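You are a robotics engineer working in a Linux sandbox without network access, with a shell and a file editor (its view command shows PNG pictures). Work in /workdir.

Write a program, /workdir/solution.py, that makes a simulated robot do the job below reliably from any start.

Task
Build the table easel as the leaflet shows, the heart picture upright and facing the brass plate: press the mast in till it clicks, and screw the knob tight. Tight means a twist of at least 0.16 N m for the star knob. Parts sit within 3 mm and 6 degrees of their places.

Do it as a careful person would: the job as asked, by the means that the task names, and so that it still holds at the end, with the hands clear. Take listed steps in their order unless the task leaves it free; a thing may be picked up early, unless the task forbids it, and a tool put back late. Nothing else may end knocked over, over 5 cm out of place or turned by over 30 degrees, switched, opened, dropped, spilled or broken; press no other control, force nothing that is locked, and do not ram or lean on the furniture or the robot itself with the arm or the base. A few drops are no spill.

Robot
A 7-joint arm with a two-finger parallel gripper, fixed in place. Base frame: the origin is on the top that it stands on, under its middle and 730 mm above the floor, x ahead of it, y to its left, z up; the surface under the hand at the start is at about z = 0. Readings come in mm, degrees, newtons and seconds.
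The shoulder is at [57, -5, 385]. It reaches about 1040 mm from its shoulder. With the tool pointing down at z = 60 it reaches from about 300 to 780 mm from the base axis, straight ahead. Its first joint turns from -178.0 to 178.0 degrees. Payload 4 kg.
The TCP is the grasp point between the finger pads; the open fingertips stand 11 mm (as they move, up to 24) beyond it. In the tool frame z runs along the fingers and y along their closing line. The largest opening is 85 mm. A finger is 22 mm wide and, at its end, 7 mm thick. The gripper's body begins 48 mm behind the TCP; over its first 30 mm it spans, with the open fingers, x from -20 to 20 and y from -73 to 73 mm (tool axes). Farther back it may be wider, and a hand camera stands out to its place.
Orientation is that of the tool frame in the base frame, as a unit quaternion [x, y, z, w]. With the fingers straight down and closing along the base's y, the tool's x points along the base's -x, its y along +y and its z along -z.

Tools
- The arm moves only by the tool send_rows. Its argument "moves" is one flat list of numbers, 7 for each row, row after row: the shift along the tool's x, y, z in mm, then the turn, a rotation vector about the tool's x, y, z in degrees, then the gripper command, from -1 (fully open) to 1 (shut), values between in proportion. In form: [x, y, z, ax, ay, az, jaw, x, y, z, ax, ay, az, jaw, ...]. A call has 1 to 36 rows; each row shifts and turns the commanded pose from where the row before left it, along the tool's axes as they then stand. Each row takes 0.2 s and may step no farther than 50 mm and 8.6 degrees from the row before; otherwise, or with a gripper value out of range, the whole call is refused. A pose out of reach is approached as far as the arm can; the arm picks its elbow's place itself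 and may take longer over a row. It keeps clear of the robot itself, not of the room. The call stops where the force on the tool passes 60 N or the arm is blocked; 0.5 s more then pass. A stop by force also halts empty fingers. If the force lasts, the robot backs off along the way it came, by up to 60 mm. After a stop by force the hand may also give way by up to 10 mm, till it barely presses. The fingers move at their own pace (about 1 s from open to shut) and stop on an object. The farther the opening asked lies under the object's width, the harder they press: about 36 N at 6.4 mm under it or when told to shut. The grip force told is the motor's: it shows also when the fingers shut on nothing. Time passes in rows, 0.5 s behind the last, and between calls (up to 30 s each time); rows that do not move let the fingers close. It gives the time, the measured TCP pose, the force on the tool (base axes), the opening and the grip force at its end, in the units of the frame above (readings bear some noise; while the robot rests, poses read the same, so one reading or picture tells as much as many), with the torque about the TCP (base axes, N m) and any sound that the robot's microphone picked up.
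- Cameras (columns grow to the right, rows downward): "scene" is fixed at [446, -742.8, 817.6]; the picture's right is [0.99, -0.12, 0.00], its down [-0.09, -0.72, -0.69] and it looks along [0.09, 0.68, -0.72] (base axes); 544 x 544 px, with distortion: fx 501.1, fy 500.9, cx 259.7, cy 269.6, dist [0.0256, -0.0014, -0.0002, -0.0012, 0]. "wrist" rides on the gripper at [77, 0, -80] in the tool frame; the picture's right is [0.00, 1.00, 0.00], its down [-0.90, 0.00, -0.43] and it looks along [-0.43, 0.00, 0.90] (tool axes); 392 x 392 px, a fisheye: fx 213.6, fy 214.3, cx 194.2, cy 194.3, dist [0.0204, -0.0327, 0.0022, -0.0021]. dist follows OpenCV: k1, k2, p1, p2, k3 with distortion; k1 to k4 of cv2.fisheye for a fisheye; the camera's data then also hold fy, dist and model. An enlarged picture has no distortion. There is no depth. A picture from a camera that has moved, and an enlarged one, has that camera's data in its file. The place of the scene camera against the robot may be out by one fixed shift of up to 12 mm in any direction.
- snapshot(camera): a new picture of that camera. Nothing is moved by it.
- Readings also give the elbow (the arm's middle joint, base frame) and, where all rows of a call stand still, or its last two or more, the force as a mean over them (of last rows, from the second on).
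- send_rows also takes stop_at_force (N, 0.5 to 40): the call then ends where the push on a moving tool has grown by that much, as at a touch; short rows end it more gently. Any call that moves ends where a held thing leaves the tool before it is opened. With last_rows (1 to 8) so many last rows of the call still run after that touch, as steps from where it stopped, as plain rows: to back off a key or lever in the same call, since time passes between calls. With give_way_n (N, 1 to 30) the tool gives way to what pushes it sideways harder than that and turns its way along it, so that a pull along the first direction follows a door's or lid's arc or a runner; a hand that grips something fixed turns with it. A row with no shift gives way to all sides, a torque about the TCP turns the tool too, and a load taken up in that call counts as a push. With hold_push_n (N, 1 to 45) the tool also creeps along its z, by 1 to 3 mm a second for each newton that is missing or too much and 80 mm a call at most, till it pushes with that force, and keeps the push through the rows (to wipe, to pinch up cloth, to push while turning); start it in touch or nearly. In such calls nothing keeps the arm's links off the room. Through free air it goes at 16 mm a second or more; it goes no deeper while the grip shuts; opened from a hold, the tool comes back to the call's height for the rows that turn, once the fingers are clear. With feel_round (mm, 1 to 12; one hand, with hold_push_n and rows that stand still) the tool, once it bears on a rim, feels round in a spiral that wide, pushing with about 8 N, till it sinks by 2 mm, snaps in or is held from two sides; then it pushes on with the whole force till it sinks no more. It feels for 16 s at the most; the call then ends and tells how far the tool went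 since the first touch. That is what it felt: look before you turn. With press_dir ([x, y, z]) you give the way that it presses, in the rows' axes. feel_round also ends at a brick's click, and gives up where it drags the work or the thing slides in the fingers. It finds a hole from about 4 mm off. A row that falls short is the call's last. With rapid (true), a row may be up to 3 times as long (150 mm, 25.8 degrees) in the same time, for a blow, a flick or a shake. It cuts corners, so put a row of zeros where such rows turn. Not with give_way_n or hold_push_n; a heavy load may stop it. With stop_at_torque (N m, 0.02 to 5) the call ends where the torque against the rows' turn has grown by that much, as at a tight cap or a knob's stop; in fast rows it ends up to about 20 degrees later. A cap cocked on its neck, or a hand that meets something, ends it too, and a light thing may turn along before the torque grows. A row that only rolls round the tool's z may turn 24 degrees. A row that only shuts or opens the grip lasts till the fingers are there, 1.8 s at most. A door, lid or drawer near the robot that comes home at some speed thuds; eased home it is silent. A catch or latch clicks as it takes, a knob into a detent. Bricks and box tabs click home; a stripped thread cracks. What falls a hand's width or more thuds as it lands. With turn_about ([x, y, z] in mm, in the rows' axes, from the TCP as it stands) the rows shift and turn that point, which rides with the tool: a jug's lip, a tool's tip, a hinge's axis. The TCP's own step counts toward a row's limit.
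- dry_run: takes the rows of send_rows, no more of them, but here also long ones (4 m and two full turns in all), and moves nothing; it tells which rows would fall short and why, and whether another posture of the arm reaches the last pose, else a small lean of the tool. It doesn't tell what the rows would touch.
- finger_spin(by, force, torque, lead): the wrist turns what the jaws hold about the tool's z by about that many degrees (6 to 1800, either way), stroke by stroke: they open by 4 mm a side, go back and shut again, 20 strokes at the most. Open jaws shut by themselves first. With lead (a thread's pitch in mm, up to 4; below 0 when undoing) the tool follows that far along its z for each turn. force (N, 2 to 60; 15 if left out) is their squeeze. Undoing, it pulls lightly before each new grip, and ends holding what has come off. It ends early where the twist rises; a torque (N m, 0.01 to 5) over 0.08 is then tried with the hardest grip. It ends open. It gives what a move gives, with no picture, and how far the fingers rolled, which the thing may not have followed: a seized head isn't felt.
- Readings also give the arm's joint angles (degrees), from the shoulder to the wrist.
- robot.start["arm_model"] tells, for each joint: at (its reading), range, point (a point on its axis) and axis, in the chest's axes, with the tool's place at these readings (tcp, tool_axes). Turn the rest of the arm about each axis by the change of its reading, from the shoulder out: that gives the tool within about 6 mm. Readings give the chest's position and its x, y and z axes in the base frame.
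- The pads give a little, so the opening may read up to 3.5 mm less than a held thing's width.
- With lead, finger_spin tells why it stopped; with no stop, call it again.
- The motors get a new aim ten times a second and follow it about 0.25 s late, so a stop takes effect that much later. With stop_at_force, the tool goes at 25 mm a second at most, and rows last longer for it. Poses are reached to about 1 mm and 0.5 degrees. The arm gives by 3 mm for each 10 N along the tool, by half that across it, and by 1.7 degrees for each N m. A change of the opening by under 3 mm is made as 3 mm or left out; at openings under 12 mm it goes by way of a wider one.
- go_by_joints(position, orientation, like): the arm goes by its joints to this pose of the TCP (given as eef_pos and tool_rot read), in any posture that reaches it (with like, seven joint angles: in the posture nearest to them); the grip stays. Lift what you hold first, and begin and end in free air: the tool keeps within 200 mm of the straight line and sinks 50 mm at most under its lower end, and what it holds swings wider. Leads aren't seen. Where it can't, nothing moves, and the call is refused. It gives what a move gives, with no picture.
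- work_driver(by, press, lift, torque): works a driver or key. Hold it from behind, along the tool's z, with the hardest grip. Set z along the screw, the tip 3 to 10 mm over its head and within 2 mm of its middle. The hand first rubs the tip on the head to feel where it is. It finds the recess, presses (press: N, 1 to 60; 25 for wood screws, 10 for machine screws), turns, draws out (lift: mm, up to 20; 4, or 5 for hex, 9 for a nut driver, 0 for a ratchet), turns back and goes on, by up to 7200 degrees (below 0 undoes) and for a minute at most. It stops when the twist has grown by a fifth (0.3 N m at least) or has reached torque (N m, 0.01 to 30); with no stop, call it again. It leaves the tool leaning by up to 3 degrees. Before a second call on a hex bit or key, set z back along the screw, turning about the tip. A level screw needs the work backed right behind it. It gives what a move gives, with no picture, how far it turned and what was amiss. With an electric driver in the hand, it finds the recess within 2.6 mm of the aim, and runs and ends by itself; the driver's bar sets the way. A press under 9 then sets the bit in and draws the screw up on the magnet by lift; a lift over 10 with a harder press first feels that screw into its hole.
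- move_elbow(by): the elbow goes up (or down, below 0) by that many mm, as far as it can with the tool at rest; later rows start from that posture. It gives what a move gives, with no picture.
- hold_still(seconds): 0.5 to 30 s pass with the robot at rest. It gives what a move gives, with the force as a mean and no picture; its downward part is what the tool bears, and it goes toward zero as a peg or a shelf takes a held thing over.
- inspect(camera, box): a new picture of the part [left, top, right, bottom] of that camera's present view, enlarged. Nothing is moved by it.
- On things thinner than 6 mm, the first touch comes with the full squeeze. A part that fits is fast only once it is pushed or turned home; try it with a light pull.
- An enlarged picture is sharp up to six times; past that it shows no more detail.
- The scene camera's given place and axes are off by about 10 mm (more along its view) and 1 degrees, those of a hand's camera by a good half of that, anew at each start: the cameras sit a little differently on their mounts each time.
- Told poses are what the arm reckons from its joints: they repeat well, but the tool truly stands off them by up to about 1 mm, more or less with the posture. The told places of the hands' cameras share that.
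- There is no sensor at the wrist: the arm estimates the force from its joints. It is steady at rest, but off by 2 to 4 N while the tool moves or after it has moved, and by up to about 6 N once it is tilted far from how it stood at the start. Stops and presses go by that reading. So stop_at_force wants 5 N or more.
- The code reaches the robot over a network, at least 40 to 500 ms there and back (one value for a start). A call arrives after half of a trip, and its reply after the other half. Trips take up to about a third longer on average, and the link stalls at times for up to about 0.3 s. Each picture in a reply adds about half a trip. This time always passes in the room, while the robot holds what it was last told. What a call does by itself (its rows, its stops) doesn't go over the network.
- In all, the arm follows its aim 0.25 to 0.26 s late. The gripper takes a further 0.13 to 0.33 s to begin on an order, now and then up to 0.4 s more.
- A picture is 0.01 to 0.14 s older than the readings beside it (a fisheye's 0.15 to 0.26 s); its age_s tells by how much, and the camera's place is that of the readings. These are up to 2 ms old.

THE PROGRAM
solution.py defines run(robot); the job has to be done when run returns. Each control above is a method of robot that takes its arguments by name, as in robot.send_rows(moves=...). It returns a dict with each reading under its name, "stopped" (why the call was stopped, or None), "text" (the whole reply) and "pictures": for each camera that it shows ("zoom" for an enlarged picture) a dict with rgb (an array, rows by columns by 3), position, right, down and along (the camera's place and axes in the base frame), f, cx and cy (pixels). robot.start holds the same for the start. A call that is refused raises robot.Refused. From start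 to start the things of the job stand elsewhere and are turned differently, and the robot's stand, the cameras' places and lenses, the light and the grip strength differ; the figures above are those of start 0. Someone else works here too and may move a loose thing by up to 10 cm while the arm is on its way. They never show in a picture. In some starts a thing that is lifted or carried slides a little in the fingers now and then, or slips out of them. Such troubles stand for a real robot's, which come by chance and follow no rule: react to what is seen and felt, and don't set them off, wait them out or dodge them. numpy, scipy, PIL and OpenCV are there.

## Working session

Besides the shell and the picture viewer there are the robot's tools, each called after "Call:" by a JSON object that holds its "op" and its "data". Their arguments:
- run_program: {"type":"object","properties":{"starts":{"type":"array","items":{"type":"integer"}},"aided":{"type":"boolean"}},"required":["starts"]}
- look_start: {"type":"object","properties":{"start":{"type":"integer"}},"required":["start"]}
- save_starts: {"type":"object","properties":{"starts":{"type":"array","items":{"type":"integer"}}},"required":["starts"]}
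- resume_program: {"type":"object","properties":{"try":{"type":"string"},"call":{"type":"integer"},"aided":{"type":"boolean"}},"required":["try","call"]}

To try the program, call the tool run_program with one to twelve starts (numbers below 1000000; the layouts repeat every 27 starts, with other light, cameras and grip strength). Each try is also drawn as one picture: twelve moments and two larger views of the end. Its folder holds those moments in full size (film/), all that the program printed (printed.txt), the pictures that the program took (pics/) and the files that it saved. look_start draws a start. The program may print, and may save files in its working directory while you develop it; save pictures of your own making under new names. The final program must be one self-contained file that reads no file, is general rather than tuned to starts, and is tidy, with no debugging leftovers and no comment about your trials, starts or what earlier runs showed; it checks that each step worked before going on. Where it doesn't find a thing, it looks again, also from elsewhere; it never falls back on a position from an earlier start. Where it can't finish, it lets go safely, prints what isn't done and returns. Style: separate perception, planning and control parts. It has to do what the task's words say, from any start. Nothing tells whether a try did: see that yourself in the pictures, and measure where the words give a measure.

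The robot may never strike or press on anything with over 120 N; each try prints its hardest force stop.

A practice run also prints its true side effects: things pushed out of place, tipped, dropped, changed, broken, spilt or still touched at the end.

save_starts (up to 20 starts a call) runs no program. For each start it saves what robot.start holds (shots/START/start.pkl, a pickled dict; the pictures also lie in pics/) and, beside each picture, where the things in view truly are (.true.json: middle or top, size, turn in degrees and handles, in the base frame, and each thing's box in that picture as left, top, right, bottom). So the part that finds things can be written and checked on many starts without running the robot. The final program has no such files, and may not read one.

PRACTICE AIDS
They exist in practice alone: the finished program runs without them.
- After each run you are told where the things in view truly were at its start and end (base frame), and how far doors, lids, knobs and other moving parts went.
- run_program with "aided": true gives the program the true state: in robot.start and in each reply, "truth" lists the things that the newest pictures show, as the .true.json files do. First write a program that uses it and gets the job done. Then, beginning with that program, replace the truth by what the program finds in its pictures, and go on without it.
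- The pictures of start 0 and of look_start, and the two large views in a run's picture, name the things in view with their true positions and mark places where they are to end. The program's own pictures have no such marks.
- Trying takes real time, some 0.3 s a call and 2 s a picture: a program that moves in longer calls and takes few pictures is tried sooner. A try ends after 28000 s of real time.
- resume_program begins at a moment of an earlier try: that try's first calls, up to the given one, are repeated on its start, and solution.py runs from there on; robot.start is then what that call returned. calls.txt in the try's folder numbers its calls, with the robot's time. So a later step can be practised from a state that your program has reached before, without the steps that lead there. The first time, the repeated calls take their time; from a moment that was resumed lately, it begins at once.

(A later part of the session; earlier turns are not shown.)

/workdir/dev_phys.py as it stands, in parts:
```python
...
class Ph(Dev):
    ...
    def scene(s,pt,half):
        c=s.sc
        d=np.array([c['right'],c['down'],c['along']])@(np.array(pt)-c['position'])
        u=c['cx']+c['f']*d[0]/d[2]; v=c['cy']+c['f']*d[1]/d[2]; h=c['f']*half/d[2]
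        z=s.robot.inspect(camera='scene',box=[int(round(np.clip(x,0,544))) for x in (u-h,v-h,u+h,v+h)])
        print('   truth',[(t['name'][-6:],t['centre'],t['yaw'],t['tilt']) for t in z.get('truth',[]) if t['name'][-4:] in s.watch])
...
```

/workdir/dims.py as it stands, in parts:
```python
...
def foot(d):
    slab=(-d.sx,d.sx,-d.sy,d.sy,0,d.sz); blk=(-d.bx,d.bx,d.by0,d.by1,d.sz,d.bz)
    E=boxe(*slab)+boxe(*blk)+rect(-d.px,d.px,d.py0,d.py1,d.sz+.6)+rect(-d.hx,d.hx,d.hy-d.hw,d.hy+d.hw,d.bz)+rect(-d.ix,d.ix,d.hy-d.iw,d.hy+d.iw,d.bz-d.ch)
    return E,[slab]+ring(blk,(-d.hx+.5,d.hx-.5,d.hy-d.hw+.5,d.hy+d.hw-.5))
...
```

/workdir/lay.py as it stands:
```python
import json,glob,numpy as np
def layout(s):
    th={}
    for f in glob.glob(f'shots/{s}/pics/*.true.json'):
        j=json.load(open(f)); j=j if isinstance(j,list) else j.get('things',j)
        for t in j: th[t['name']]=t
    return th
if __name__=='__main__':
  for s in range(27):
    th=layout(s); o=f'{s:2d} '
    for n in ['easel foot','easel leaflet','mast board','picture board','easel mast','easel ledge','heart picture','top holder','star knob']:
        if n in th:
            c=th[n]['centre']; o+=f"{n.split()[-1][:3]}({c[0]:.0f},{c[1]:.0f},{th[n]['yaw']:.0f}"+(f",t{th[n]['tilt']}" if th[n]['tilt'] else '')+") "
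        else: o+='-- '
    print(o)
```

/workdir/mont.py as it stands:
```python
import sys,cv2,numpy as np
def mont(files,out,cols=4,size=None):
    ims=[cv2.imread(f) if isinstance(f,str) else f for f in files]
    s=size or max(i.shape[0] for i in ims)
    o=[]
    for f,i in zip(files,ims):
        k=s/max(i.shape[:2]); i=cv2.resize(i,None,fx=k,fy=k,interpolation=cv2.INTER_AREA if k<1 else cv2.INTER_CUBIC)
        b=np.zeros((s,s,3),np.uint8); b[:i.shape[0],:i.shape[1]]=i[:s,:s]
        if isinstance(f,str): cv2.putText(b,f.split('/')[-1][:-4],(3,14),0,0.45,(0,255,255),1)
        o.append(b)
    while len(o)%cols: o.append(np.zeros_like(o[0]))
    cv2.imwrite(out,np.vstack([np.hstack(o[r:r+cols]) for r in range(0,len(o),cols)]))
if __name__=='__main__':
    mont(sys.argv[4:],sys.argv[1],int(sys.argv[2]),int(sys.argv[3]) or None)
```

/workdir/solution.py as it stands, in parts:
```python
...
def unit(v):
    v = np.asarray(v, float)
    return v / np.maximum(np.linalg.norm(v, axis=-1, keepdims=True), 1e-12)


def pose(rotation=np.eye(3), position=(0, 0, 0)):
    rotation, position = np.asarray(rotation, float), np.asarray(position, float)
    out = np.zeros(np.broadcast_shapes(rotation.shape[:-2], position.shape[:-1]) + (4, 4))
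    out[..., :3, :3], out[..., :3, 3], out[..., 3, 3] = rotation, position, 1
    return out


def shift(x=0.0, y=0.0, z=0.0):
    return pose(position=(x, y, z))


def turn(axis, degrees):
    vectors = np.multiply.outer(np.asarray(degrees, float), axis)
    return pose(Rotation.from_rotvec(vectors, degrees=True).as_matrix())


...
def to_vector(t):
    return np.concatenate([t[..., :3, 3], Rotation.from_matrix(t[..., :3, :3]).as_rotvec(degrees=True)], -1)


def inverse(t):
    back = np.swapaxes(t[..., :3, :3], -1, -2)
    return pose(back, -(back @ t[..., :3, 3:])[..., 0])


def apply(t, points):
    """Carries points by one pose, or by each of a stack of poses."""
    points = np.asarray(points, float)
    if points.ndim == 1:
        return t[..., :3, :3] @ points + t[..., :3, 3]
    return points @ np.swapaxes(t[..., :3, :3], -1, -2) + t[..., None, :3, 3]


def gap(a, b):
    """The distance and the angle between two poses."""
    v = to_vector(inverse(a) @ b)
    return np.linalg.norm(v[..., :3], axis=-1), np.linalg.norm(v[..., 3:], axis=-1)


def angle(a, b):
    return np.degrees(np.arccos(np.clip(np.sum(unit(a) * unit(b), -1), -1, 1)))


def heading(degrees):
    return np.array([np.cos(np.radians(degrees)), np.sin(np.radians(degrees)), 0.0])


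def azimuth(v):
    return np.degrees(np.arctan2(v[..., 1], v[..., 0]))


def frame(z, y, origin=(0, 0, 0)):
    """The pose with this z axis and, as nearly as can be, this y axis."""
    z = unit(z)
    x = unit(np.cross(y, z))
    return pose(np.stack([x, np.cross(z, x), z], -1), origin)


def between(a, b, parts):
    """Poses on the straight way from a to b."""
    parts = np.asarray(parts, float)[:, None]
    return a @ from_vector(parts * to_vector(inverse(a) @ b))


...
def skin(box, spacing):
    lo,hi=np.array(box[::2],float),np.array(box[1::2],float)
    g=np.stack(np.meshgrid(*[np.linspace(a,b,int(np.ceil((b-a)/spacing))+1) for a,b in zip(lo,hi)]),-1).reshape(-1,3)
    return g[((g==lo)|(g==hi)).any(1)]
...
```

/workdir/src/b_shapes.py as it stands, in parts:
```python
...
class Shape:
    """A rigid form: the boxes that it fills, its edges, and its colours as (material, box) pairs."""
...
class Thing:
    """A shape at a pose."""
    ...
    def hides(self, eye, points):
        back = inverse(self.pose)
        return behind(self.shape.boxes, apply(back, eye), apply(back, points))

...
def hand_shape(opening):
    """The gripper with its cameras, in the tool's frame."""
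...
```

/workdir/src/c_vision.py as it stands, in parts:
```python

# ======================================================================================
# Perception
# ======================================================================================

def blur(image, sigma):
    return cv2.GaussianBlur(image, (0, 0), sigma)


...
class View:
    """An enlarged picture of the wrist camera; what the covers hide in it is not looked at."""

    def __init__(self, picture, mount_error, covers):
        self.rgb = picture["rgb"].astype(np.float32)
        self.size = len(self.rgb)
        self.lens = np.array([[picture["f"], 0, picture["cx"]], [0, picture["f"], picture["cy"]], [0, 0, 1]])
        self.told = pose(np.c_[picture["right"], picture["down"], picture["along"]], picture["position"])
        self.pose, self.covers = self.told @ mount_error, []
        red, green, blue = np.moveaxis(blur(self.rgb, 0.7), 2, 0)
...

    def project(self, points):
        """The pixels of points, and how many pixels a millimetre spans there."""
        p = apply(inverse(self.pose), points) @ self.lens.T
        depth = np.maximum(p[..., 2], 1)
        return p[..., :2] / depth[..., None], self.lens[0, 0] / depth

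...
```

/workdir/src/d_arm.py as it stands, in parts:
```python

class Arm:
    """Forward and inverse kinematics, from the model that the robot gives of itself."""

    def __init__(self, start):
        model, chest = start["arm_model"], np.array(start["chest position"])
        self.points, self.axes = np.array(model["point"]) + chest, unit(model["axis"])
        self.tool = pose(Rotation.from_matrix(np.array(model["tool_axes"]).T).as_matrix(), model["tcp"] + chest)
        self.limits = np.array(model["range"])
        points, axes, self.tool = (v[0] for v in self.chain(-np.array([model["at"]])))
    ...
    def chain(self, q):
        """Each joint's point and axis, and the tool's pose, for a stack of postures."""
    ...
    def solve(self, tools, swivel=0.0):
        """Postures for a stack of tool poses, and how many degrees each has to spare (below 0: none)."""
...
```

View /workdir/v/a.png

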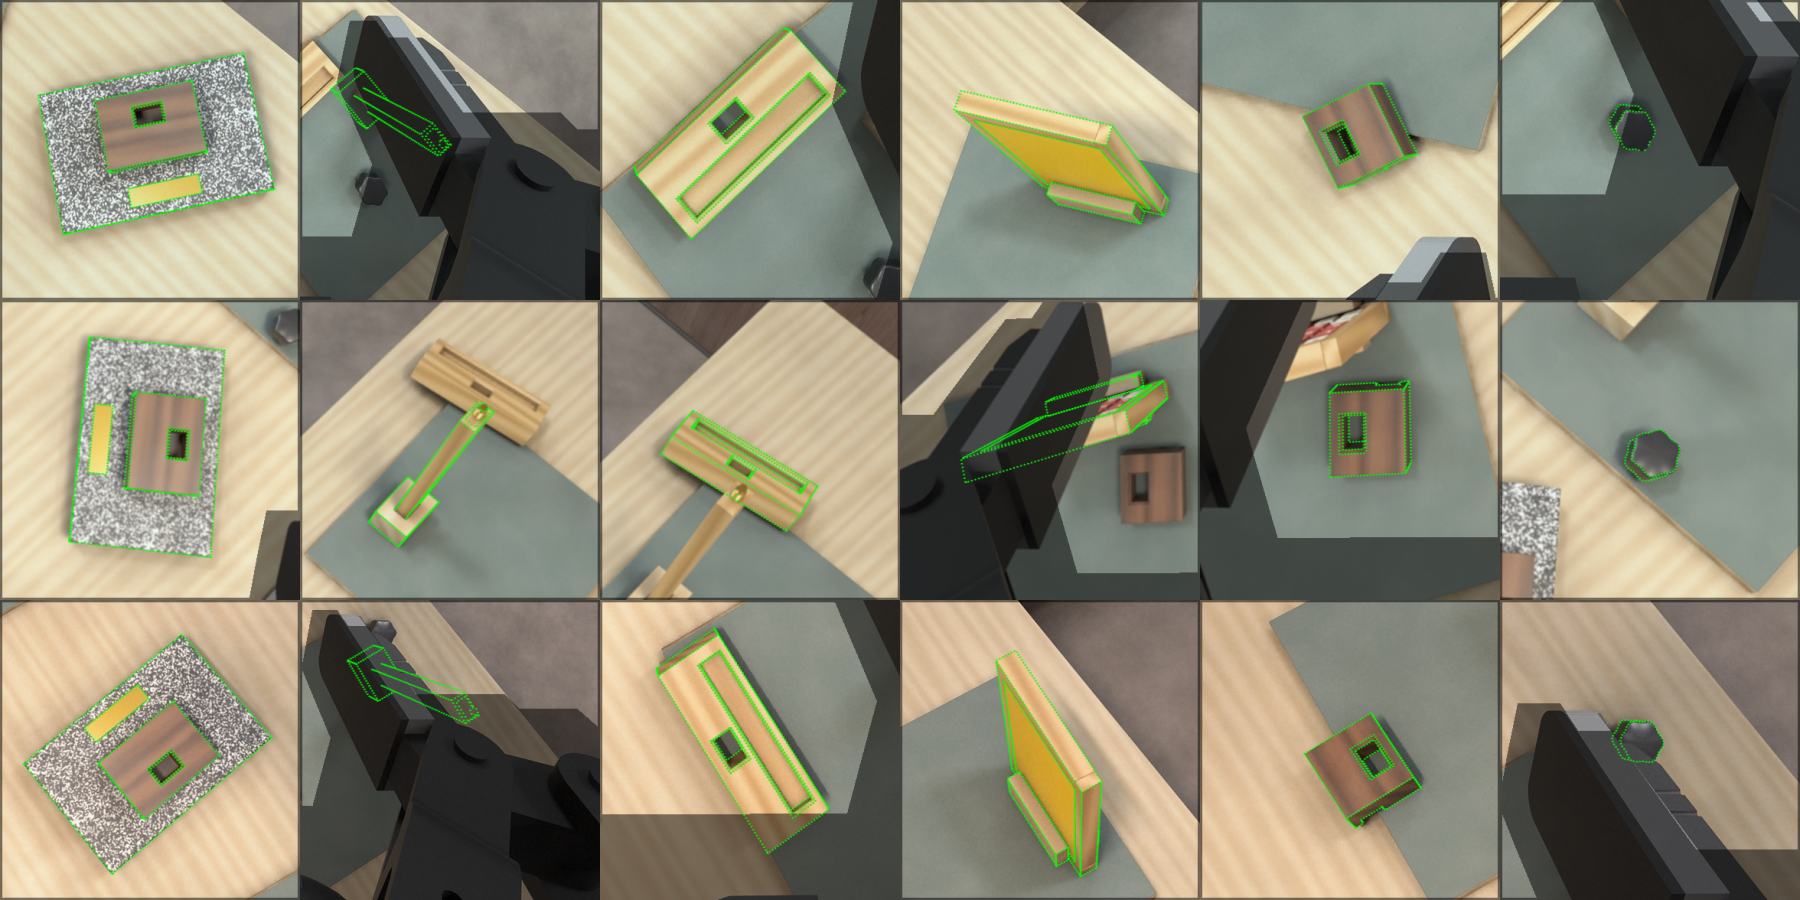

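```bash
cd /workdir; python3 - <<'E'
import re
s=open('src/d_arm.py').read()
if 'Planning' not in s:
    s=s.replace('class Arm:','''# ======================================================================================
# Planning
# ======================================================================================

class Arm:''')
    s+='''
    def reach(self, paths):
        """For each path of tool poses: its postures with the best swivel of the elbow, and the degrees to spare."""
        postures, best = np.zeros(paths.shape[:2] + (7,)), np.full(len(paths), -99.0)
        wrists = np.linalg.norm(paths[..., :3, 3] - self.wrist * paths[..., :3, 2] - self.shoulder, axis=-1)
        for swivel in (0, 25, -25):
            todo = np.flatnonzero((best < 15) & (wrists.max(1) < self.upper + self.fore))
            if len(todo):
                q, spare = self.solve(paths[todo].reshape(-1, 4, 4), swivel)
                q, spare = q.reshape(len(todo), -1, 7), spare.reshape(len(todo), -1).min(1)
                better = (spare > best[todo] + 3) & (np.abs(np.diff(q, axis=1)).max((1, 2), initial=0) < 70)
                postures[todo[better]], best[todo[better]] = q[better], spare[better]
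        return postures, best
'''
    open('src/d_arm.py','w').write(s)
E
cat > src/e_scene.py <<'E'


class Scene:
    """What is known to stand where, and the ways for the arm between it."""

    def __init__(self, arm):
        self.arm = arm
        self.fixed = [PEDESTAL]
        self.parts = {}

    def things(self, *without):
        return self.fixed + [thing for shape, thing in self.parts.items() if shape not in without]

    def ground(self, points):
        """The height of the table, or of a mat, under the points."""
        heights = np.zeros(len(points))
        for mat in (thing for thing in self.fixed if thing.shape is MAT):
            heights[(np.abs(apply(inverse(mat.pose), points))[:, :2] < MAT.high[:2]).all(1)] = MAT.high[2]
        return heights

    def room(self, points, *without):
        """How far the points keep from the table and from all things."""
        points = points.reshape(-1, 3)
        return min(points[:, 2].min(), *(thing.distance(points) for thing in self.things(*without)))

    def room_for_arm(self, postures, load):
        """How far the arm keeps from everything; the load is the points that ride with the tool."""
        joints, _, tools = self.arm.chain(postures)
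        links = np.vstack([np.linspace(joints[:, 3], joints[:, 5], 7).reshape(-1, 3), apply(tools, (0, 0, -250))])
        bulk = links[:, None] + 50 * unit(np.array(list(itertools.product((-1, 0, 1), repeat=3))))
        return min(self.room(apply(tools, load)), self.room(bulk))

    def room_on_swing(self, a, b, load):
        return self.room_for_arm(np.linspace(a, b, int(np.abs(b - a).max() / 3) + 2), load)

    def exits(self, tool, posture, load):
        """Poses in free air, with their postures, that a straight line joins with this pose; the nearest first."""
        out = (tool[:3, 3] - self.arm.shoulder) * (1, 1, 0)
        inward = unit(out) * np.clip(470 - np.linalg.norm(out), -200, 200)
        least = min(self.room(apply(tool, load)) - 3, 12)
        for rise, way in itertools.product((0, 50, 110, 180, 260), (0, 1, 2)):
            step = (rise * Z, rise * (Z + inward / 250), -rise * tool[:3, 2])[way]
            if rise or not way:
                path = between(tool, shift(*step) @ tool, np.linspace(0, 1, rise // 15 + 1))
                postures, spare = self.arm.solve(path, posture[2])
                steady = np.abs(np.diff(np.vstack([posture, postures]), axis=0)).max() < 40
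                if rise and (spare.min() < 2 or not steady or self.room(apply(path, load)) < least):
                    continue
                if self.room_for_arm(postures[-1:], load) > FREE_AIR:
                    yield rise, path[-1], postures[-1] if rise else posture

    def route(self, tool, posture, goal, goal_posture, load):
        """A way to a goal: the pose to rise to, the postures to swing through and the pose to come down from."""
        starts, ends = (list(itertools.islice(self.exits(*end, load), 7)) for end in ((tool, posture), (goal, goal_posture)))
        pairs = sorted(itertools.product(starts, ends), key=lambda pair: pair[0][0] + pair[1][0])
        for arch in (0, 20, 40):
            for (_, top, a), (_, over, b) in pairs:
                stops = [a, (a + b) / 2 - arch * np.eye(7)[1], b] if arch else [a, b]
                if all(self.room_on_swing(p, q, load) > FREE_AIR for p, q in zip(stops, stops[1:])):
                    return top, stops[1:], over
        return None


FREE_AIR = 22
E
cat > src/g_body.py <<'E'


# ======================================================================================
# Control
# ======================================================================================

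class Setback(Exception):
    """A step didn't work out."""


class Body:
    """Moves the arm and the gripper."""

    def __init__(self, robot):
        self.robot, self.reading = robot, robot.start
        self.arm = Arm(robot.start)
        self.scene = Scene(self.arm)
        self.asked = 85.0
        self.held = None

    def call(self, control, **arguments):
        self.reading = getattr(self.robot, control)(**arguments)
        return self.reading

    @property
    def tool(self):
        return pose(Rotation.from_quat(self.reading["tool_rot"]).as_matrix(), self.reading["eef_pos"])

    @property
    def posture(self):
        return np.array(self.reading["joint angles"], float)

    @property
    def opening(self):
        return float(self.reading["gripper_width"])

    @property
    def hand(self):
        return Thing(hand_shape(round(self.opening)), self.tool)

    @property
    def load(self):
        """The points, in the tool's frame, of the hand and of what it holds."""
        points = self.hand.shape.points
        return np.vstack([points, apply(self.held.pose, self.held.shape.points)]) if self.held else points

    def rows(self, steps, **options):
        jaw = 1 - 2 * self.asked / 85
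        return self.call("send_rows", moves=[float(v) for step in steps for v in (*step, jaw)], **options)

    def grip(self, opening):
        self.asked = float(np.clip(opening, 0, 85))
        self.rows([np.zeros(6)])

    def line(self, goal, speed=200, **options):
        """Moves the tool straight to a pose; tells whether it was stopped on the way."""
        distance, swing = gap(self.tool, goal)
        count = int(np.clip(np.ceil(max(distance / (0.2 * speed), swing / 7)), 1, 36))
        path = between(self.tool, goal, np.linspace(0, 1, count + 1))
        return bool(self.rows(to_vector(inverse(path[:-1]) @ path[1:]), **options)["stopped"])

    def swing(self, posture, splits=2):
        """Goes to a posture by the joints, in halves if it is refused as a whole."""
        goal = self.arm.chain(posture[None])[2][0]
        try:
            self.call("go_by_joints", position=goal[:3, 3].tolist(), like=posture.tolist(),
                      orientation=Rotation.from_matrix(goal[:3, :3]).as_quat().tolist())
        except self.robot.Refused as refusal:
            if not splits:
                raise Setback(f"the arm can't get there: {refusal}") from None
            self.swing((self.posture + posture) / 2, splits - 1)
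            self.swing(posture, splits - 1)

    def travel(self, goal, posture):
        """Takes the tool to a pose, clear of all that is known."""
        route = self.scene.route(self.tool, self.posture, goal, posture, self.load)
        if route is None:
            raise Setback("there is no free way")
        top, stops, over = route
        if gap(self.tool, top)[0] > 5:
            self.line(top)
        for stop in stops:
            self.swing(stop)
        if gap(over, goal)[0] > 5:
            self.line(goal)
        if gap(self.tool, goal)[0] > 15:
            raise Setback("the arm fell short of its aim")
E
cat > src/h_eyes.py <<'E'


class Eyes:
    """Takes the wrist camera to things and tells where they are."""

    def __init__(self, body):
        self.body, self.scene = body, body.scene
        self.camera = body.robot.start["pictures"]["wrist"]
        told = pose(np.c_[self.camera["right"], self.camera["down"], self.camera["along"]], self.camera["position"])
        self.told_mount, self.mount_error = inverse(body.tool) @ told, np.eye(4)
        overview = body.robot.start["pictures"]["scene"]
        aim = overview["position"] - overview["along"] * overview["position"][2] / overview["along"][2]
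        self.bearing = azimuth(aim - body.arm.shoulder)
        self.stations, self.survey = [], []

    @property
    def mount(self):
        return self.told_mount @ self.mount_error

    def window(self, left, right, top, bottom):
        """An enlarged picture between these slopes off the camera's axis."""
        x, y = np.meshgrid(np.linspace(left, right, 9), np.linspace(top, bottom, 9))
        camera = self.camera
        lens = np.array([[camera["f"], 0, camera["cx"]], [0, camera["fy"], camera["cy"]], [0, 0, 1]])
        pixels = cv2.fisheye.distortPoints(np.dstack([x, y]).reshape(1, -1, 2), lens, np.array(camera["dist"][:4], float))
        u, v = pixels.reshape(9, 9, 2).transpose(2, 0, 1)
        box = np.clip([u[:, 0].max(), v[0].max(), u[:, -1].min(), v[-1].min()], 0, len(camera["rgb"]))
        picture = self.body.robot.inspect(camera="wrist", box=[int(round(b)) for b in box])["pictures"]["zoom"]
        return View(picture, self.mount_error, self.body.hand)

    def zoom(self, points, margin=12):
        """An enlarged picture of these points, as far as the camera has them in view."""
        local = apply(inverse(self.body.tool @ self.mount), points)
        depth = np.maximum(local[:, 2:], 30)
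        low, high = (np.clip((local[:, :2] + side * margin) / depth, (-1, -1.2), (1, 0.75)) for side in (-1, 1))
        middle, half = (low.min(0) + high.max(0)) / 2, max((high.max(0) - low.min(0)).max() / 2, 0.16)
        return self.window(middle[0] - half, middle[0] + half, middle[1] - half, middle[1] + half)

    def go_and_see(self, point, distance, merit=None):
        """Takes the camera to a distance from a point, with the point in view above the fingers."""
        body = self.body
        turns = np.array([turn(Z, yaw) @ turn(Y, 180 + pitch) @ turn(X, roll) for yaw in range(0, 360, 20)
                          for pitch, roll in ((0, 0), (-15, 0), (15, 0), (-28, 0), (28, 0), (0, 25), (0, -25))])
        tools = shift(*point) @ turns @ shift(*-apply(self.mount, distance * unit((0, -0.2, 1))))
        postures, spare = body.arm.reach(tools[:, None])
        cost = np.abs(postures[:, 0] - body.posture).max(1) / 180 + angle(tools[:, :3, 2], -Z) / 30
        if merit:
            cost -= merit(tools)
        blockers = [thing for thing in self.scene.things() if np.linalg.norm(thing.middle - point) > 90]
        for k in np.argsort(cost):
            eye = (tools[k] @ self.mount)[:3, 3]
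            if spare[k] > 5 and not any(thing.hides(eye, point[None] + 15 * Z)[0] for thing in blockers):
                if self.scene.room_for_arm(postures[k], body.load) > FREE_AIR:
                    return body.travel(tools[k], postures[k, 0])
        raise Setback("there is no place to look from")

    def widen_survey(self):
        """Takes pictures of the table from the next station high above it; tells whether one was left."""
        bearings = [self.bearing + offset for offset in (-20, 20, -58, 58, 0, -96, 96)]
        bearings = [b for b in bearings if b not in self.stations and abs(b) < 150]
        if not bearings:
            return False
        self.stations.append(bearings[0])
        out = heading(bearings[0])
        eye = frame(-Z - 0.27 * out, -out, self.body.arm.shoulder * (1, 1, 0) + 450 * out + 600 * Z)
        tool = eye @ inverse(self.mount)
        self.body.travel(tool, self.body.arm.reach(tool[None, None])[0][0, 0])
        for window in ((-0.8, 0.1, -0.68, 0.22), (-0.1, 0.8, -0.68, 0.22), (-0.95, 0.13, -1.45, -0.37), (-0.13, 0.95, -1.45, -0.37)):
            self.survey.append(self.window(*window))
        return True
E
python3 - <<'E'
s=open('/workdir/src/c_vision.py').read()
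a=s.index('    """An enlarged picture of the wrist'); b=s.index('    def project(')
s=s[:a]+'''    """An enlarged picture of the wrist camera."""

    def __init__(self, picture, mount_error, hand):
        self.rgb, self.size, self.hand = picture["rgb"].astype(np.float32), len(picture["rgb"]), hand
        self.lens = np.array([[picture["f"], 0, picture["cx"]], [0, picture["f"], picture["cy"]], [0, 0, 1]])
        self.told = pose(np.c_[picture["right"], picture["down"], picture["along"]], picture["position"])
        red, green, blue = np.moveaxis(blur(self.rgb, 0.7), 2, 0)
        self.tone = np.dstack([(red + green + blue) / 3, 1.5 * (red - green), 1.5 * (green - blue)])
        self.settle(mount_error)

    def settle(self, mount_error, *covers):
        """Sets where the camera truly was, and blanks out the hand and other covers."""
        self.pose, self.fields = self.told @ mount_error, {}
        self.open = np.pad(np.ones((self.size - 6, self.size - 6), np.float32), 3)
        for thing in (self.hand, *covers):
            for box in thing.shape.boxes:
                points = apply(inverse(self.pose) @ thing.pose, skin(box, 25))
                points = points[points[:, 2] > 15] @ self.lens.T
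                if len(points):
                    cv2.fillConvexPoly(self.open, cv2.convexHull((points[:, :2] / points[:, 2:]).astype(np.int32)), 0)

'''+s[b:]
open('/workdir/src/c_vision.py','w').write(s)
E
cat > build.py <<'E'
import glob,sys
s=''.join(open(f).read() for f in sorted(glob.glob('/workdir/src/[a-y]_*.py')))
for f in sys.argv[1:]: s+='\n\n'+open(f).read()
open('/workdir/solution.py','w').write(s); compile(s,'s','exec'); print(len(s.splitlines()),'lines')
E
cat > dev_survey.py <<'E'
import pickle,time
def run(robot):
    truth={}; log=[]
    insp=robot.inspect
    class R:
        Refused=robot.Refused; start=robot.start
        def __getattr__(s,k): return getattr(robot,k)
        def inspect(s,**a):
            r=insp(**a)
            for t in r.get('truth',[]): truth[t['name']]=t
            log.append((tag,r['pictures']['zoom'],body.tool,body.opening,body.posture)); return r
    for t in robot.start.get('truth',[]): truth[t['name']]=t
    body=Body(R()); eyes=Eyes(body)
    body.line(shift(z=max(0,350-body.tool[2,3]))@body.tool)
    tag='tile'
    eyes.widen_survey(); eyes.widen_survey()
    t=truth['easel foot']; foot=Thing(FOOT,shift(*t['centre'][:2])@turn(Z,t['yaw']))
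    tag='cal'; eyes.zoom(foot.corners)
    for n,t in truth.items():
        body.scene.fixed.append(Thing(Shape(n,[np.outer(t['size'],[-.5,.5]).ravel()]),shift(*t['centre'])@turn(Z,t['yaw'])))
    used=[body.tool[:3,:3]]
    def merit(tools):
        R=np.concatenate([np.tile(used,(len(tools),1,1,1)),tools[:,None,:3,:3]],1); R=R-R.mean(1,keepdims=True)
        return -0.5*np.trace(np.linalg.inv(np.einsum('nkij,nkil->njl',R,R)+0.03*np.eye(3)),axis1=1,axis2=2)
    for d in (240,320,240):
        eyes.go_and_see(foot.middle,d,merit); eyes.zoom(foot.corners); used.append(body.tool[:3,:3])
    pickle.dump((log,truth,eyes.told_mount),open('views.pkl','wb'))
    print(body.reading['clock'])
E
python3 build.py dev_survey.py
cat > fake.py <<'E'
import pickle,numpy as np
from lay import layout
def fake(ns,s):
    "kinematic stand-in for the robot, to catch plain errors"
    class F:
        class Refused(Exception): pass
        def __init__(f):
            f.start=pickle.load(open(f'/workdir/shots/{s}/start.pkl','rb')); f.start['truth']=list(layout(s).values()); f.arm=ns['Arm'](f.start)
            f.q=np.array(f.start['joint angles']); f.T=f.arm.chain(f.q[None])[2][0]; f.w=85
        def r(f): return {'eef_pos':f.T[:3,3],'tool_rot':ns['Rotation'].from_matrix(f.T[:3,:3]).as_quat(),'joint angles':f.q,'gripper_width':f.w,'stopped':None,'clock':0}
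        def send_rows(f,moves,**k):
            for m in np.reshape(moves,(-1,7)): f.T=f.T@ns['from_vector'](m[:6]); f.w=(1-m[6])*42.5
            f.q=f.arm.solve(f.T[None],f.q[2])[0][0]; return f.r()
        def go_by_joints(f,position,orientation,like): f.q=np.array(like); f.T=f.arm.chain(f.q[None])[2][0]; print(' go',f.T[:3,3].round(),f.q.round()); return f.r()
        def inspect(f,camera,box): print(' box',box); return {'pictures':{'zoom':f.start['pictures']['wrist']}}
    return F()
if __name__=='__main__':
    import sys,os; ns={}; exec(compile(open('solution.py').read(),'solution.py','exec'),ns); os.chdir('/tmp')
    for s in sys.argv[1:]: ns['run'](fake(ns,int(s)))
E
export OMP_NUM_THREADS=1 OPENBLAS_NUM_THREADS=1; time python3 fake.py 0 15
```

```text
852 lines
 go [ 432. -109.  506.] [-17.   2.   0.  87.  -0.  81.   0.]
 box [62, 82, 213, 234]
 box [175, 82, 326, 234]
 box [74, 10, 213, 118]
 box [176, 10, 315, 118]
 go [415. 155. 506.] [23.  2.  0. 87. -0. 81.  0.]
 box [62, 82, 213, 234]
 box [175, 82, 326, 234]
 box [74, 10, 213, 118]
 box [176, 10, 315, 118]Traceback (most recent call last):
  File "/workdir/fake.py", line 19, in <module>
    for s in sys.argv[1:]: ns['run'](fake(ns,int(s)))
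                           ~~~~~~~~~^^^^^^^^^^^^^^^^^
  File "solution.py", line 841, in run
    t=truth['easel foot']; foot=Thing(FOOT,shift(*t['centre'][:2])@turn(Z,t['yaw']))
      ~~~~~^^^^^^^^^^^^^^
KeyError: 'easel foot'

real	0m0.778s
user	0m0.577s
sys	0m0.114s
```

```bash
cd /workdir; sed -i "s#f'shots/#f'/workdir/shots/#" lay.py; export OMP_NUM_THREADS=1 OPENBLAS_NUM_THREADS=1; time python3 fake.py 0 15 | grep -v box; wc -l src/*
```

```text
 go [ 432. -109.  506.] [-17.   2.   0.  87.  -0.  81.   0.]
 go [415. 155. 506.] [23.  2.  0. 87. -0. 81.  0.]
 go [476. -59. 177.] [ -8.  33.   0. 110.  -0.  37. -92.]
 go [579. -78. 228.] [ -7.  61.   0.  45.   3. 102.   7.]
 go [461. -96. 177.] [-14.  32.   0. 111.  -0.  36.  74.]
0
 go [338. 272. 507.] [44.  3.  0. 86. -0. 81.  0.]
 go [ 98. 387. 507.] [84.  3.  0. 86. -0. 81.  0.]
 go [348. 323. 178.] [ 48.  34.   0. 107.   0.  39. -88.]
 go [415. 406. 228.] [ 51.  63.   0.  40.   4. 104.   9.]
 go [370. 295. 178.] [ 43.  34.   0. 108.   0.  38.  77.]
0
   91 src/a_base.py
  237 src/b_shapes.py
  199 src/c_vision.py
   74 src/d_arm.py
   64 src/e_scene.py
   87 src/g_body.py
   70 src/h_eyes.py
  822 total
real	0m1.839s
user	0m1.725s
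sys	0m0.114s
```

Call:
{"op": "run_program", "data": {"starts": [1,3,4,8,10,15,16,19,22,26,20,12], "aided": true}}

```text
start 1: the program ran to its end; ended at 28 s after 18 calls; force stops 0; side effects: none; picture: runs/011_start1/film.png
truly, at the start (base frame, mm): easel foot middle [545.0, 129.0, 26.0], turned 71.0 degrees; easel ledge middle [403.0, -26.0, 18.0], turned -165.0 degrees; heart picture middle [804.0, 205.0, 68.0], turned 43.0 degrees; top holder middle [666.0, 300.0, 18.0], turned 66.0 degrees; easel mast middle [437.0, -130.0, 95.0], turned 57.0 degrees; star knob middle [383.0, -231.0, 20.0], turned -169.0 degrees; mast board middle [358.0, -114.0, 17.0], turned 57.0 degrees
truly, at the end (base frame, mm): easel foot middle [545.0, 129.0, 26.0], turned 71.0 degrees; easel ledge middle [403.0, -26.0, 18.0], turned -165.0 degrees; heart picture middle [804.0, 205.0, 68.0], turned 43.0 degrees; top holder middle [666.0, 300.0, 18.0], turned 66.0 degrees; easel mast middle [437.0, -130.0, 95.0], turned 57.0 degrees; star knob middle [383.0, -231.0, 20.0], turned -169.0 degrees; easel leaflet middle [351.0, 283.0, 133.0], turned 36.0 degrees; picture board middle [764.0, 277.0, 15.0], turned 43.0 degrees; mast board middle [358.0, -114.0, 17.0], turned 57.0 degrees
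27.8

start 3: the program ran to its end; ended at 34 s after 18 calls; force stops 0; side effects: none; picture: runs/011_start3/film.png
truly, at the start (base frame, mm): easel foot middle [457.0, 407.0, 26.0], turned 3.0 degrees; easel ledge middle [680.0, 267.0, 18.0], turned 14.0 degrees; heart picture middle [204.0, 399.0, 68.0], turned -178.0 degrees; top holder middle [179.0, 324.0, 18.0], turned 134.0 degrees; easel mast middle [723.0, 420.0, 95.0], turned -171.0 degrees; star knob middle [683.0, 358.0, 20.0], turned -3.0 degrees; picture board middle [187.0, 318.0, 15.0], turned -178.0 degrees; easel leaflet middle [503.0, 51.0, 133.0], turned -175.0 degrees
truly, at the end (base frame, mm): easel foot middle [457.0, 407.0, 26.0], turned 3.0 degrees; easel ledge middle [680.0, 267.0, 18.0], turned 14.0 degrees; top holder middle [179.0, 324.0, 18.0], turned 134.0 degrees; easel mast middle [723.0, 420.0, 95.0], turned -171.0 degrees; star knob middle [683.0, 358.0, 20.0], turned -3.0 degrees; picture board middle [187.0, 318.0, 15.0], turned -178.0 degrees; mast board middle [764.0, 351.0, 17.0], turned -171.0 degrees; easel leaflet middle [503.0, 51.0, 133.0], turned -175.0 degrees
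33.0

start 4: the program ran to its end; ended at 31 s after 18 calls; force stops 0; side effects: none; picture: runs/011_start4/film.png
truly, at the start (base frame, mm): easel foot middle [499.0, -12.0, 26.0], turned -161.0 degrees; easel ledge middle [190.0, -245.0, 18.0], turned -109.0 degrees; heart picture middle [717.0, 112.0, 68.0], turned 35.0 degrees; top holder middle [711.0, 202.0, 18.0], turned 9.0 degrees; easel mast middle [329.0, -226.0, 95.0], turned 61.0 degrees; star knob middle [193.0, -96.0, 20.0], turned 15.0 degrees; easel leaflet middle [324.0, 287.0, 133.0], turned 28.0 degrees; picture board middle [688.0, 189.0, 15.0], turned 35.0 degrees
truly, at the end (base frame, mm): easel foot middle [499.0, -12.0, 26.0], turned -161.0 degrees; easel ledge middle [190.0, -245.0, 18.0], turned -109.0 degrees; heart picture middle [717.0, 112.0, 68.0], turned 35.0 degrees; top holder middle [711.0, 202.0, 18.0], turned 9.0 degrees; easel mast middle [329.0, -226.0, 95.0], turned 61.0 degrees; star knob middle [193.0, -96.0, 20.0], turned 15.0 degrees; picture board middle [688.0, 189.0, 15.0], turned 35.0 degrees; mast board middle [249.0, -216.0, 17.0], turned 61.0 degrees; easel leaflet middle [324.0, 287.0, 133.0], turned 28.0 degrees
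30.8

start 8: the program ran to its end; ended at 29 s after 18 calls; force stops 0; side effects: none; picture: runs/011_start8/film.png
truly, at the start (base frame, mm): easel foot middle [627.0, 44.0, 26.0], turned 165.0 degrees; easel ledge middle [416.0, -53.0, 18.0], turned 166.0 degrees; heart picture middle [836.0, 202.0, 68.0], turned 37.0 degrees; top holder middle [748.0, 235.0, 18.0], turned 173.0 degrees; easel mast middle [484.0, -153.0, 95.0], turned 54.0 degrees; star knob middle [438.0, -201.0, 20.0], turned 27.0 degrees; easel leaflet middle [414.0, 349.0, 133.0], turned 53.0 degrees; mast board middle [406.0, -133.0, 17.0], turned 54.0 degrees
truly, at the end (base frame, mm): easel foot middle [627.0, 44.0, 26.0], turned 165.0 degrees; easel ledge middle [416.0, -53.0, 18.0], turned 166.0 degrees; heart picture middle [836.0, 202.0, 68.0], turned 37.0 degrees; top holder middle [748.0, 235.0, 18.0], turned 173.0 degrees; easel mast middle [484.0, -153.0, 95.0], turned 54.0 degrees; star knob middle [438.0, -201.0, 20.0], turned 27.0 degrees; picture board middle [803.0, 278.0, 15.0], turned 37.0 degrees; easel leaflet middle [414.0, 349.0, 133.0], turned 53.0 degrees; mast board middle [406.0, -133.0, 17.0], turned 54.0 degrees
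28.4

start 10: the program ran to its end; ended at 33 s after 18 calls; force stops 0; side effects: none; picture: runs/011_start10/film.png
truly, at the start (base frame, mm): easel foot middle [542.0, -3.0, 26.0], turned 118.0 degrees; easel ledge middle [209.0, -120.0, 18.0], turned -41.0 degrees; heart picture middle [766.0, 149.0, 68.0], turned 19.0 degrees; top holder middle [805.0, 234.0, 18.0], turned -18.0 degrees; easel mast middle [354.0, -185.0, 95.0], turned 47.0 degrees; star knob middle [425.0, -144.0, 20.0], turned -41.0 degrees; easel leaflet middle [306.0, 255.0, 133.0], turned 52.0 degrees
truly, at the end (base frame, mm): easel foot middle [542.0, -3.0, 26.0], turned 118.0 degrees; easel ledge middle [209.0, -120.0, 18.0], turned -41.0 degrees; heart picture middle [766.0, 149.0, 68.0], turned 19.0 degrees; top holder middle [805.0, 234.0, 18.0], turned -18.0 degrees; easel mast middle [354.0, -185.0, 95.0], turned 47.0 degrees; star knob middle [425.0, -144.0, 20.0], turned -41.0 degrees; mast board middle [279.0, -155.0, 17.0], turned 47.0 degrees; easel leaflet middle [306.0, 255.0, 133.0], turned 52.0 degrees; picture board middle [759.0, 231.0, 15.0], turned 19.0 degrees
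32.9

start 15: the program crashed; ended at 11 s after 11 calls; force stops 0; side effects: none; picture: runs/011_start15/film.png
truly, at the start (base frame, mm): easel foot middle [361.0, 311.0, 26.0], turned -18.0 degrees; easel ledge middle [560.0, 260.0, 18.0], turned -47.0 degrees; heart picture middle [73.0, 476.0, 68.0], turned -179.0 degrees; top holder middle [29.0, 397.0, 18.0], turned -139.0 degrees; easel mast middle [648.0, 419.0, 95.0], turned 161.0 degrees; star knob middle [767.0, 333.0, 20.0], turned -121.0 degrees; picture board middle [54.0, 396.0, 15.0], turned -179.0 degrees
truly, at the end (base frame, mm): easel foot middle [361.0, 311.0, 26.0], turned -18.0 degrees; easel ledge middle [560.0, 260.0, 18.0], turned -47.0 degrees; heart picture middle [73.0, 476.0, 68.0], turned -179.0 degrees; top holder middle [29.0, 397.0, 18.0], turned -139.0 degrees; easel mast middle [648.0, 419.0, 95.0], turned 161.0 degrees; star knob middle [767.0, 333.0, 20.0], turned -121.0 degrees
Traceback (most recent call last):
  File "solution.py", line 840, in run
    eyes.widen_survey(); eyes.widen_survey()
                         ~~~~~~~~~~~~~~~~~^^
  File "solution.py", line 819, in widen_survey
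    self.body.travel(tool, self.body.arm.reach(tool[None, None])[0][0, 0])
    ~~~~~~~~~~~~~~~~^^^^^^^^^^^^^^^^^^^^^^^^^^^^^^^^^^^^^^^^^^^^^^^^^^^^^^
  File "solution.py", line 748, in travel
    self.swing(stop)
    ~~~~~~~~~~^^^^^^
  File "solution.py", line 737, in swing
    self.swing(posture, splits - 1)
    ~~~~~~~~~~^^^^^^^^^^^^^^^^^^^^^
  File "solution.py", line 737, in swing
    self.swing(posture, splits - 1)
    ~~~~~~~~~~^^^^^^^^^^^^^^^^^^^^^
  File "solution.py", line 735, in swing
    raise Setback(f"the arm can't get there: {refusal}") from None
<run_path>.Setback: the arm can't get there: it found no way there; nothing moved

start 16: the program crashed; ended at 9 s after 6 calls; force stops 0; side effects: none; picture: runs/011_start16/film.png
truly, at the start (base frame, mm): easel foot middle [370.0, 452.0, 26.0], turned 100.0 degrees; easel ledge middle [288.0, 139.0, 18.0], turned -105.0 degrees; heart picture middle [457.0, 693.0, 68.0], turned 79.0 degrees; top holder middle [315.0, 605.0, 14.0], turned 173.0 degrees; easel mast middle [422.0, 184.0, 95.0], turned 84.0 degrees; star knob middle [404.0, 270.0, 20.0], turned 43.0 degrees; mast board middle [344.0, 162.0, 17.0], turned 84.0 degrees
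truly, at the end (base frame, mm): easel foot middle [370.0, 452.0, 26.0], turned 100.0 degrees; easel ledge middle [288.0, 139.0, 18.0], turned -105.0 degrees; heart picture middle [457.0, 693.0, 68.0], turned 79.0 degrees; top holder middle [315.0, 605.0, 14.0], turned 173.0 degrees; easel mast middle [422.0, 184.0, 95.0], turned 84.0 degrees; star knob middle [404.0, 270.0, 20.0], turned 43.0 degrees
Traceback (most recent call last):
  File "solution.py", line 840, in run
    eyes.widen_survey(); eyes.widen_survey()
                         ~~~~~~~~~~~~~~~~~^^
  File "solution.py", line 819, in widen_survey
    self.body.travel(tool, self.body.arm.reach(tool[None, None])[0][0, 0])
    ~~~~~~~~~~~~~~~~^^^^^^^^^^^^^^^^^^^^^^^^^^^^^^^^^^^^^^^^^^^^^^^^^^^^^^
  File "solution.py", line 743, in travel
    raise Setback("there is no free way")
<run_path>.Setback: there is no free way

start 19: the program ran to its end; ended at 29 s after 18 calls; force stops 0; side effects: none; picture: runs/011_start19/film.png
truly, at the start (base frame, mm): easel foot middle [498.0, 10.0, 26.0], turned -128.0 degrees; easel ledge middle [652.0, -161.0, 18.0], turned -128.0 degrees; heart picture middle [432.0, 253.0, 68.0], turned 132.0 degrees; top holder middle [315.0, 182.0, 18.0], turned 14.0 degrees; easel mast middle [751.0, -127.0, 95.0], turned 123.0 degrees; star knob middle [829.0, -186.0, 20.0], turned -34.0 degrees; easel leaflet middle [352.0, -237.0, 133.0], turned 128.0 degrees; mast board middle [704.0, -193.0, 17.0], turned 123.0 degrees
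truly, at the end (base frame, mm): easel foot middle [498.0, 10.0, 26.0], turned -128.0 degrees; easel ledge middle [652.0, -161.0, 18.0], turned -128.0 degrees; heart picture middle [432.0, 253.0, 68.0], turned 132.0 degrees; top holder middle [315.0, 182.0, 18.0], turned 14.0 degrees; easel mast middle [751.0, -127.0, 95.0], turned 123.0 degrees; star knob middle [829.0, -186.0, 20.0], turned -34.0 degrees; easel leaflet middle [352.0, -237.0, 133.0], turned 128.0 degrees; picture board middle [359.0, 215.0, 15.0], turned 132.0 degrees; mast board middle [704.0, -193.0, 17.0], turned 123.0 degrees
29.2

start 22: the program ran to its end; ended at 31 s after 18 calls; force stops 0; side effects: none; picture: runs/011_start22/film.png
truly, at the start (base frame, mm): easel foot middle [505.0, -79.0, 26.0], turned 174.0 degrees; easel ledge middle [864.0, -291.0, 16.0], turned 54.0 degrees; heart picture middle [350.0, 179.0, 68.0], turned 105.0 degrees; top holder middle [286.0, 131.0, 18.0], turned 3.0 degrees; easel mast middle [725.0, -200.0, 95.0], turned 137.0 degrees; star knob middle [610.0, -208.0, 20.0], turned -166.0 degrees; easel leaflet middle [369.0, -313.0, 133.0], turned 135.0 degrees; mast board middle [695.0, -275.0, 17.0], turned 137.0 degrees
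truly, at the end (base frame, mm): easel foot middle [505.0, -79.0, 26.0], turned 174.0 degrees; easel ledge middle [864.0, -291.0, 16.0], turned 54.0 degrees; heart picture middle [350.0, 179.0, 68.0], turned 105.0 degrees; top holder middle [286.0, 131.0, 18.0], turned 3.0 degrees; easel mast middle [725.0, -200.0, 95.0], turned 137.0 degrees; star knob middle [610.0, -208.0, 20.0], turned -166.0 degrees; easel leaflet middle [369.0, -313.0, 133.0], turned 135.0 degrees; mast board middle [695.0, -275.0, 17.0], turned 137.0 degrees; picture board middle [268.0, 177.0, 15.0], turned 105.0 degrees
30.4

start 26: the program ran to its end; ended at 34 s after 18 calls; force stops 0; side effects: none; picture: runs/011_start26/film.png
truly, at the start (base frame, mm): easel foot middle [610.0, 25.0, 26.0], turned 98.0 degrees; easel ledge middle [377.0, -181.0, 18.0], turned 133.0 degrees; heart picture middle [793.0, 178.0, 68.0], turned 39.0 degrees; top holder middle [708.0, 265.0, 18.0], turned -125.0 degrees; easel mast middle [441.0, -152.0, 95.0], turned 52.0 degrees; star knob middle [336.0, 1.0, 20.0], turned 172.0 degrees; easel leaflet middle [468.0, 352.0, 133.0], turned 36.0 degrees; mast board middle [363.0, -129.0, 17.0], turned 52.0 degrees; picture board middle [758.0, 253.0, 15.0], turned 39.0 degrees
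truly, at the end (base frame, mm): easel foot middle [610.0, 25.0, 26.0], turned 98.0 degrees; easel ledge middle [377.0, -181.0, 18.0], turned 133.0 degrees; heart picture middle [793.0, 178.0, 68.0], turned 39.0 degrees; top holder middle [708.0, 265.0, 18.0], turned -125.0 degrees; easel mast middle [441.0, -152.0, 95.0], turned 52.0 degrees; star knob middle [336.0, 1.0, 20.0], turned 172.0 degrees; mast board middle [363.0, -129.0, 17.0], turned 52.0 degrees; picture board middle [758.0, 253.0, 15.0], turned 39.0 degrees; easel leaflet middle [468.0, 352.0, 133.0], turned 36.0 degrees
33.6

start 20: the program ran to its end; ended at 32 s after 18 calls; force stops 0; side effects: none; picture: runs/011_start20/film.png
truly, at the start (base frame, mm): easel foot middle [519.0, 85.0, 26.0], turned -92.0 degrees; easel ledge middle [206.0, -86.0, 18.0], turned 155.0 degrees; heart picture middle [750.0, 209.0, 68.0], turned 49.0 degrees; top holder middle [657.0, 332.0, 18.0], turned -158.0 degrees; easel mast middle [339.0, -173.0, 95.0], turned 47.0 degrees; star knob middle [310.0, -297.0, 11.0], turned -81.0 degrees; easel leaflet middle [257.0, 271.0, 133.0], turned 46.0 degrees; picture board middle [703.0, 276.0, 15.0], turned 49.0 degrees
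truly, at the end (base frame, mm): easel foot middle [519.0, 85.0, 26.0], turned -92.0 degrees; easel ledge middle [206.0, -86.0, 18.0], turned 155.0 degrees; heart picture middle [750.0, 209.0, 68.0], turned 49.0 degrees; top holder middle [657.0, 332.0, 18.0], turned -158.0 degrees; easel mast middle [339.0, -173.0, 95.0], turned 47.0 degrees; star knob middle [310.0, -297.0, 11.0], turned -81.0 degrees; picture board middle [703.0, 276.0, 15.0], turned 49.0 degrees; easel leaflet middle [257.0, 271.0, 133.0], turned 46.0 degrees; mast board middle [264.0, -144.0, 17.0], turned 47.0 degrees
31.6

start 12: the program ran to its end; ended at 36 s after 18 calls; force stops 0; side effects: none; picture: runs/011_start12/film.png
truly, at the start (base frame, mm): easel foot middle [565.0, 16.0, 26.0], turned -178.0 degrees; easel ledge middle [388.0, -90.0, 18.0], turned -176.0 degrees; heart picture middle [813.0, 205.0, 68.0], turned 48.0 degrees; top holder middle [577.0, 257.0, 14.0], turned 137.0 degrees; easel mast middle [382.0, -206.0, 95.0], turned 30.0 degrees; star knob middle [450.0, -216.0, 20.0], turned 128.0 degrees; easel leaflet middle [276.0, 232.0, 133.0], turned 36.0 degrees; picture board middle [766.0, 274.0, 15.0], turned 48.0 degrees
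truly, at the end (base frame, mm): easel foot middle [565.0, 16.0, 26.0], turned -178.0 degrees; easel ledge middle [388.0, -90.0, 18.0], turned -176.0 degrees; heart picture middle [813.0, 205.0, 68.0], turned 48.0 degrees; top holder middle [577.0, 257.0, 14.0], turned 137.0 degrees; easel mast middle [382.0, -206.0, 95.0], turned 30.0 degrees; star knob middle [450.0, -216.0, 20.0], turned 128.0 degrees; mast board middle [319.0, -156.0, 17.0], turned 30.0 degrees; easel leaflet middle [276.0, 232.0, 133.0], turned 36.0 degrees; picture board middle [766.0, 274.0, 15.0], turned 48.0 degrees
35.7
```

```bash
cd /workdir; export OMP_NUM_THREADS=1 OPENBLAS_NUM_THREADS=1; python3 fake.py 16 2>&1| grep -v box | head -5; cut -c1-260 runs/011_start15/calls.txt | tail -6;  cut -c1-260 runs/011_start16/calls.txt | head -3; ls runs/011_start15/film; python3 mont.py v/a.png 3 500 $(ls runs/011_start15/film/* | tail -3)
```

```text
 go [288. 314. 506.] [54.  2.  0. 87. -0. 81.  0.]
Traceback (most recent call last):
  File "/workdir/fake.py", line 19, in <module>
    for s in sys.argv[1:]: ns['run'](fake(ns,int(s)))
                           ~~~~~~~~~^^^^^^^^^^^^^^^^^
3 7.4 s inspect
4 7.5 s inspect
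5 7.6 s inspect
6 7.7 s inspect
7 9.5 s go_by_joints
8 10.9 s go_by_joints
1 1.2 s send_rows
2 9.1 s go_by_joints
3 9.2 s inspect
00_0s.png
01_0s.png
02_0s.png
03_7s.png
04_7s.png
05_7s.png
06_7s.png
07_7s.png
08_7s.png
09_11s.png
10_11s.png
11_11s.png
```

View /workdir/runs/011_start15/film.png

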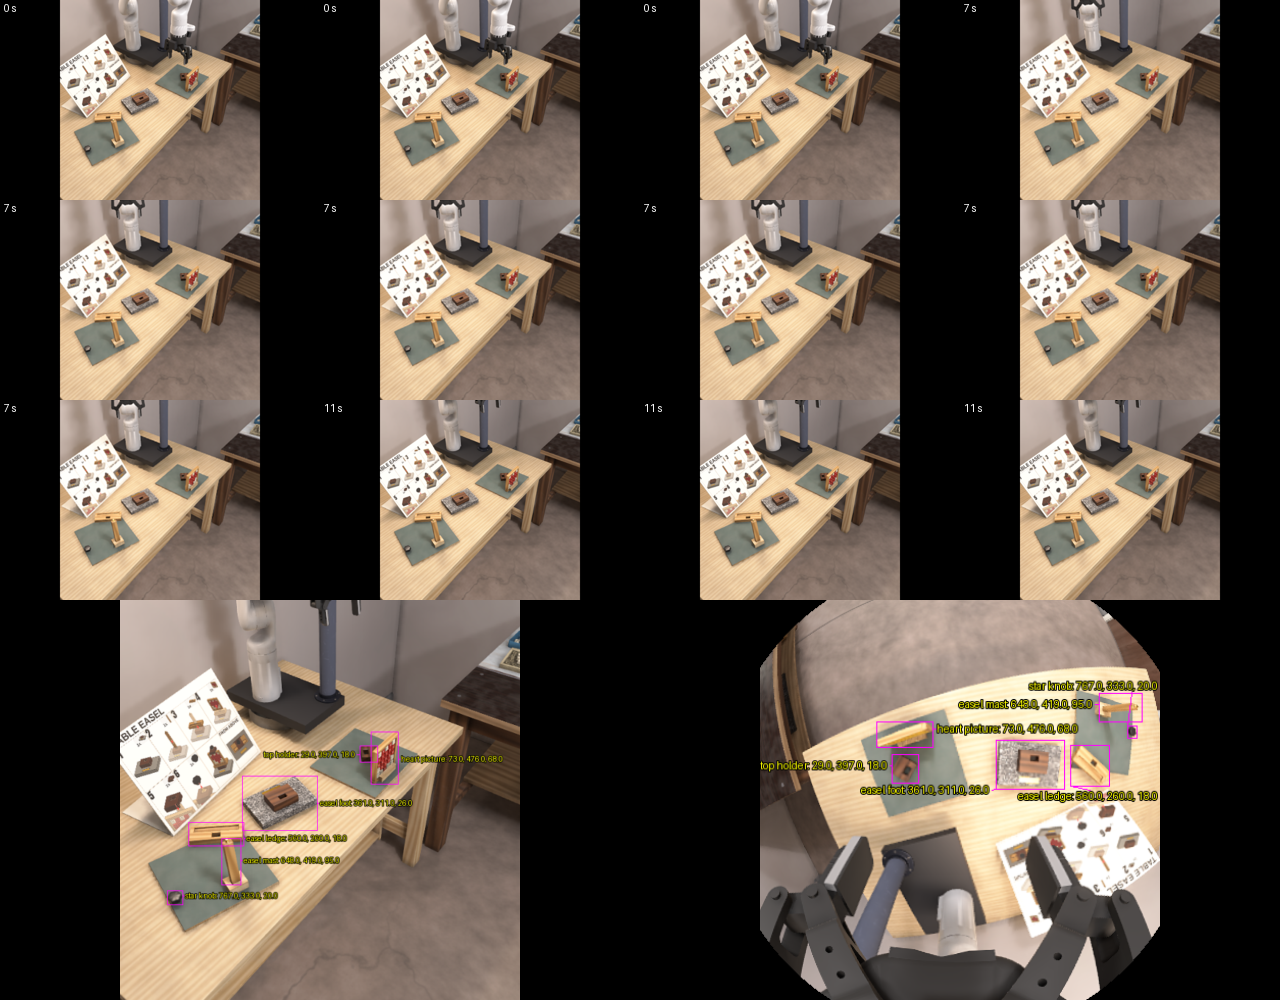

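```bash
cd /workdir; cat > dev_t.py <<'E'
def run(robot):
    body=Body(robot); eyes=Eyes(body)
    body.line(shift(z=60)@body.tool)
    def go(q):
        try: body.swing(np.array(q,float),0); return '.'
        except Setback as e: return 'X'
    for q2,q4,q6 in ((2,87,81),(15,90,70),(28,95,55),(10,115,55),(25,60,90)):
        go((60,q2,0,q4,0,q6,0))
        print(q2,q4,q6,body.tool[:3,3].round(),body.reading['elbow'],[ (a,go((a,q2,0,q4,0,q6,0))) for a in (78,90,100)])
    go((0,2,0,87,0,81,0))
    for p in ((420,-150,950),(300,-250,1000)):
        T=frame(np.array([-65,165,1000])-p,np.cross(np.array([-65,165,1000])-p,Z),p)
        try:
            body.call('go_by_joints',position=list(p),orientation=Rotation.from_matrix(T[:3,:3]).as_quat().tolist())
            r=robot.snapshot(camera='wrist'); print(body.posture)
        except robot.Refused as e: print(e)
E
python3 build.py dev_t.py
```

```text
840 lines
```

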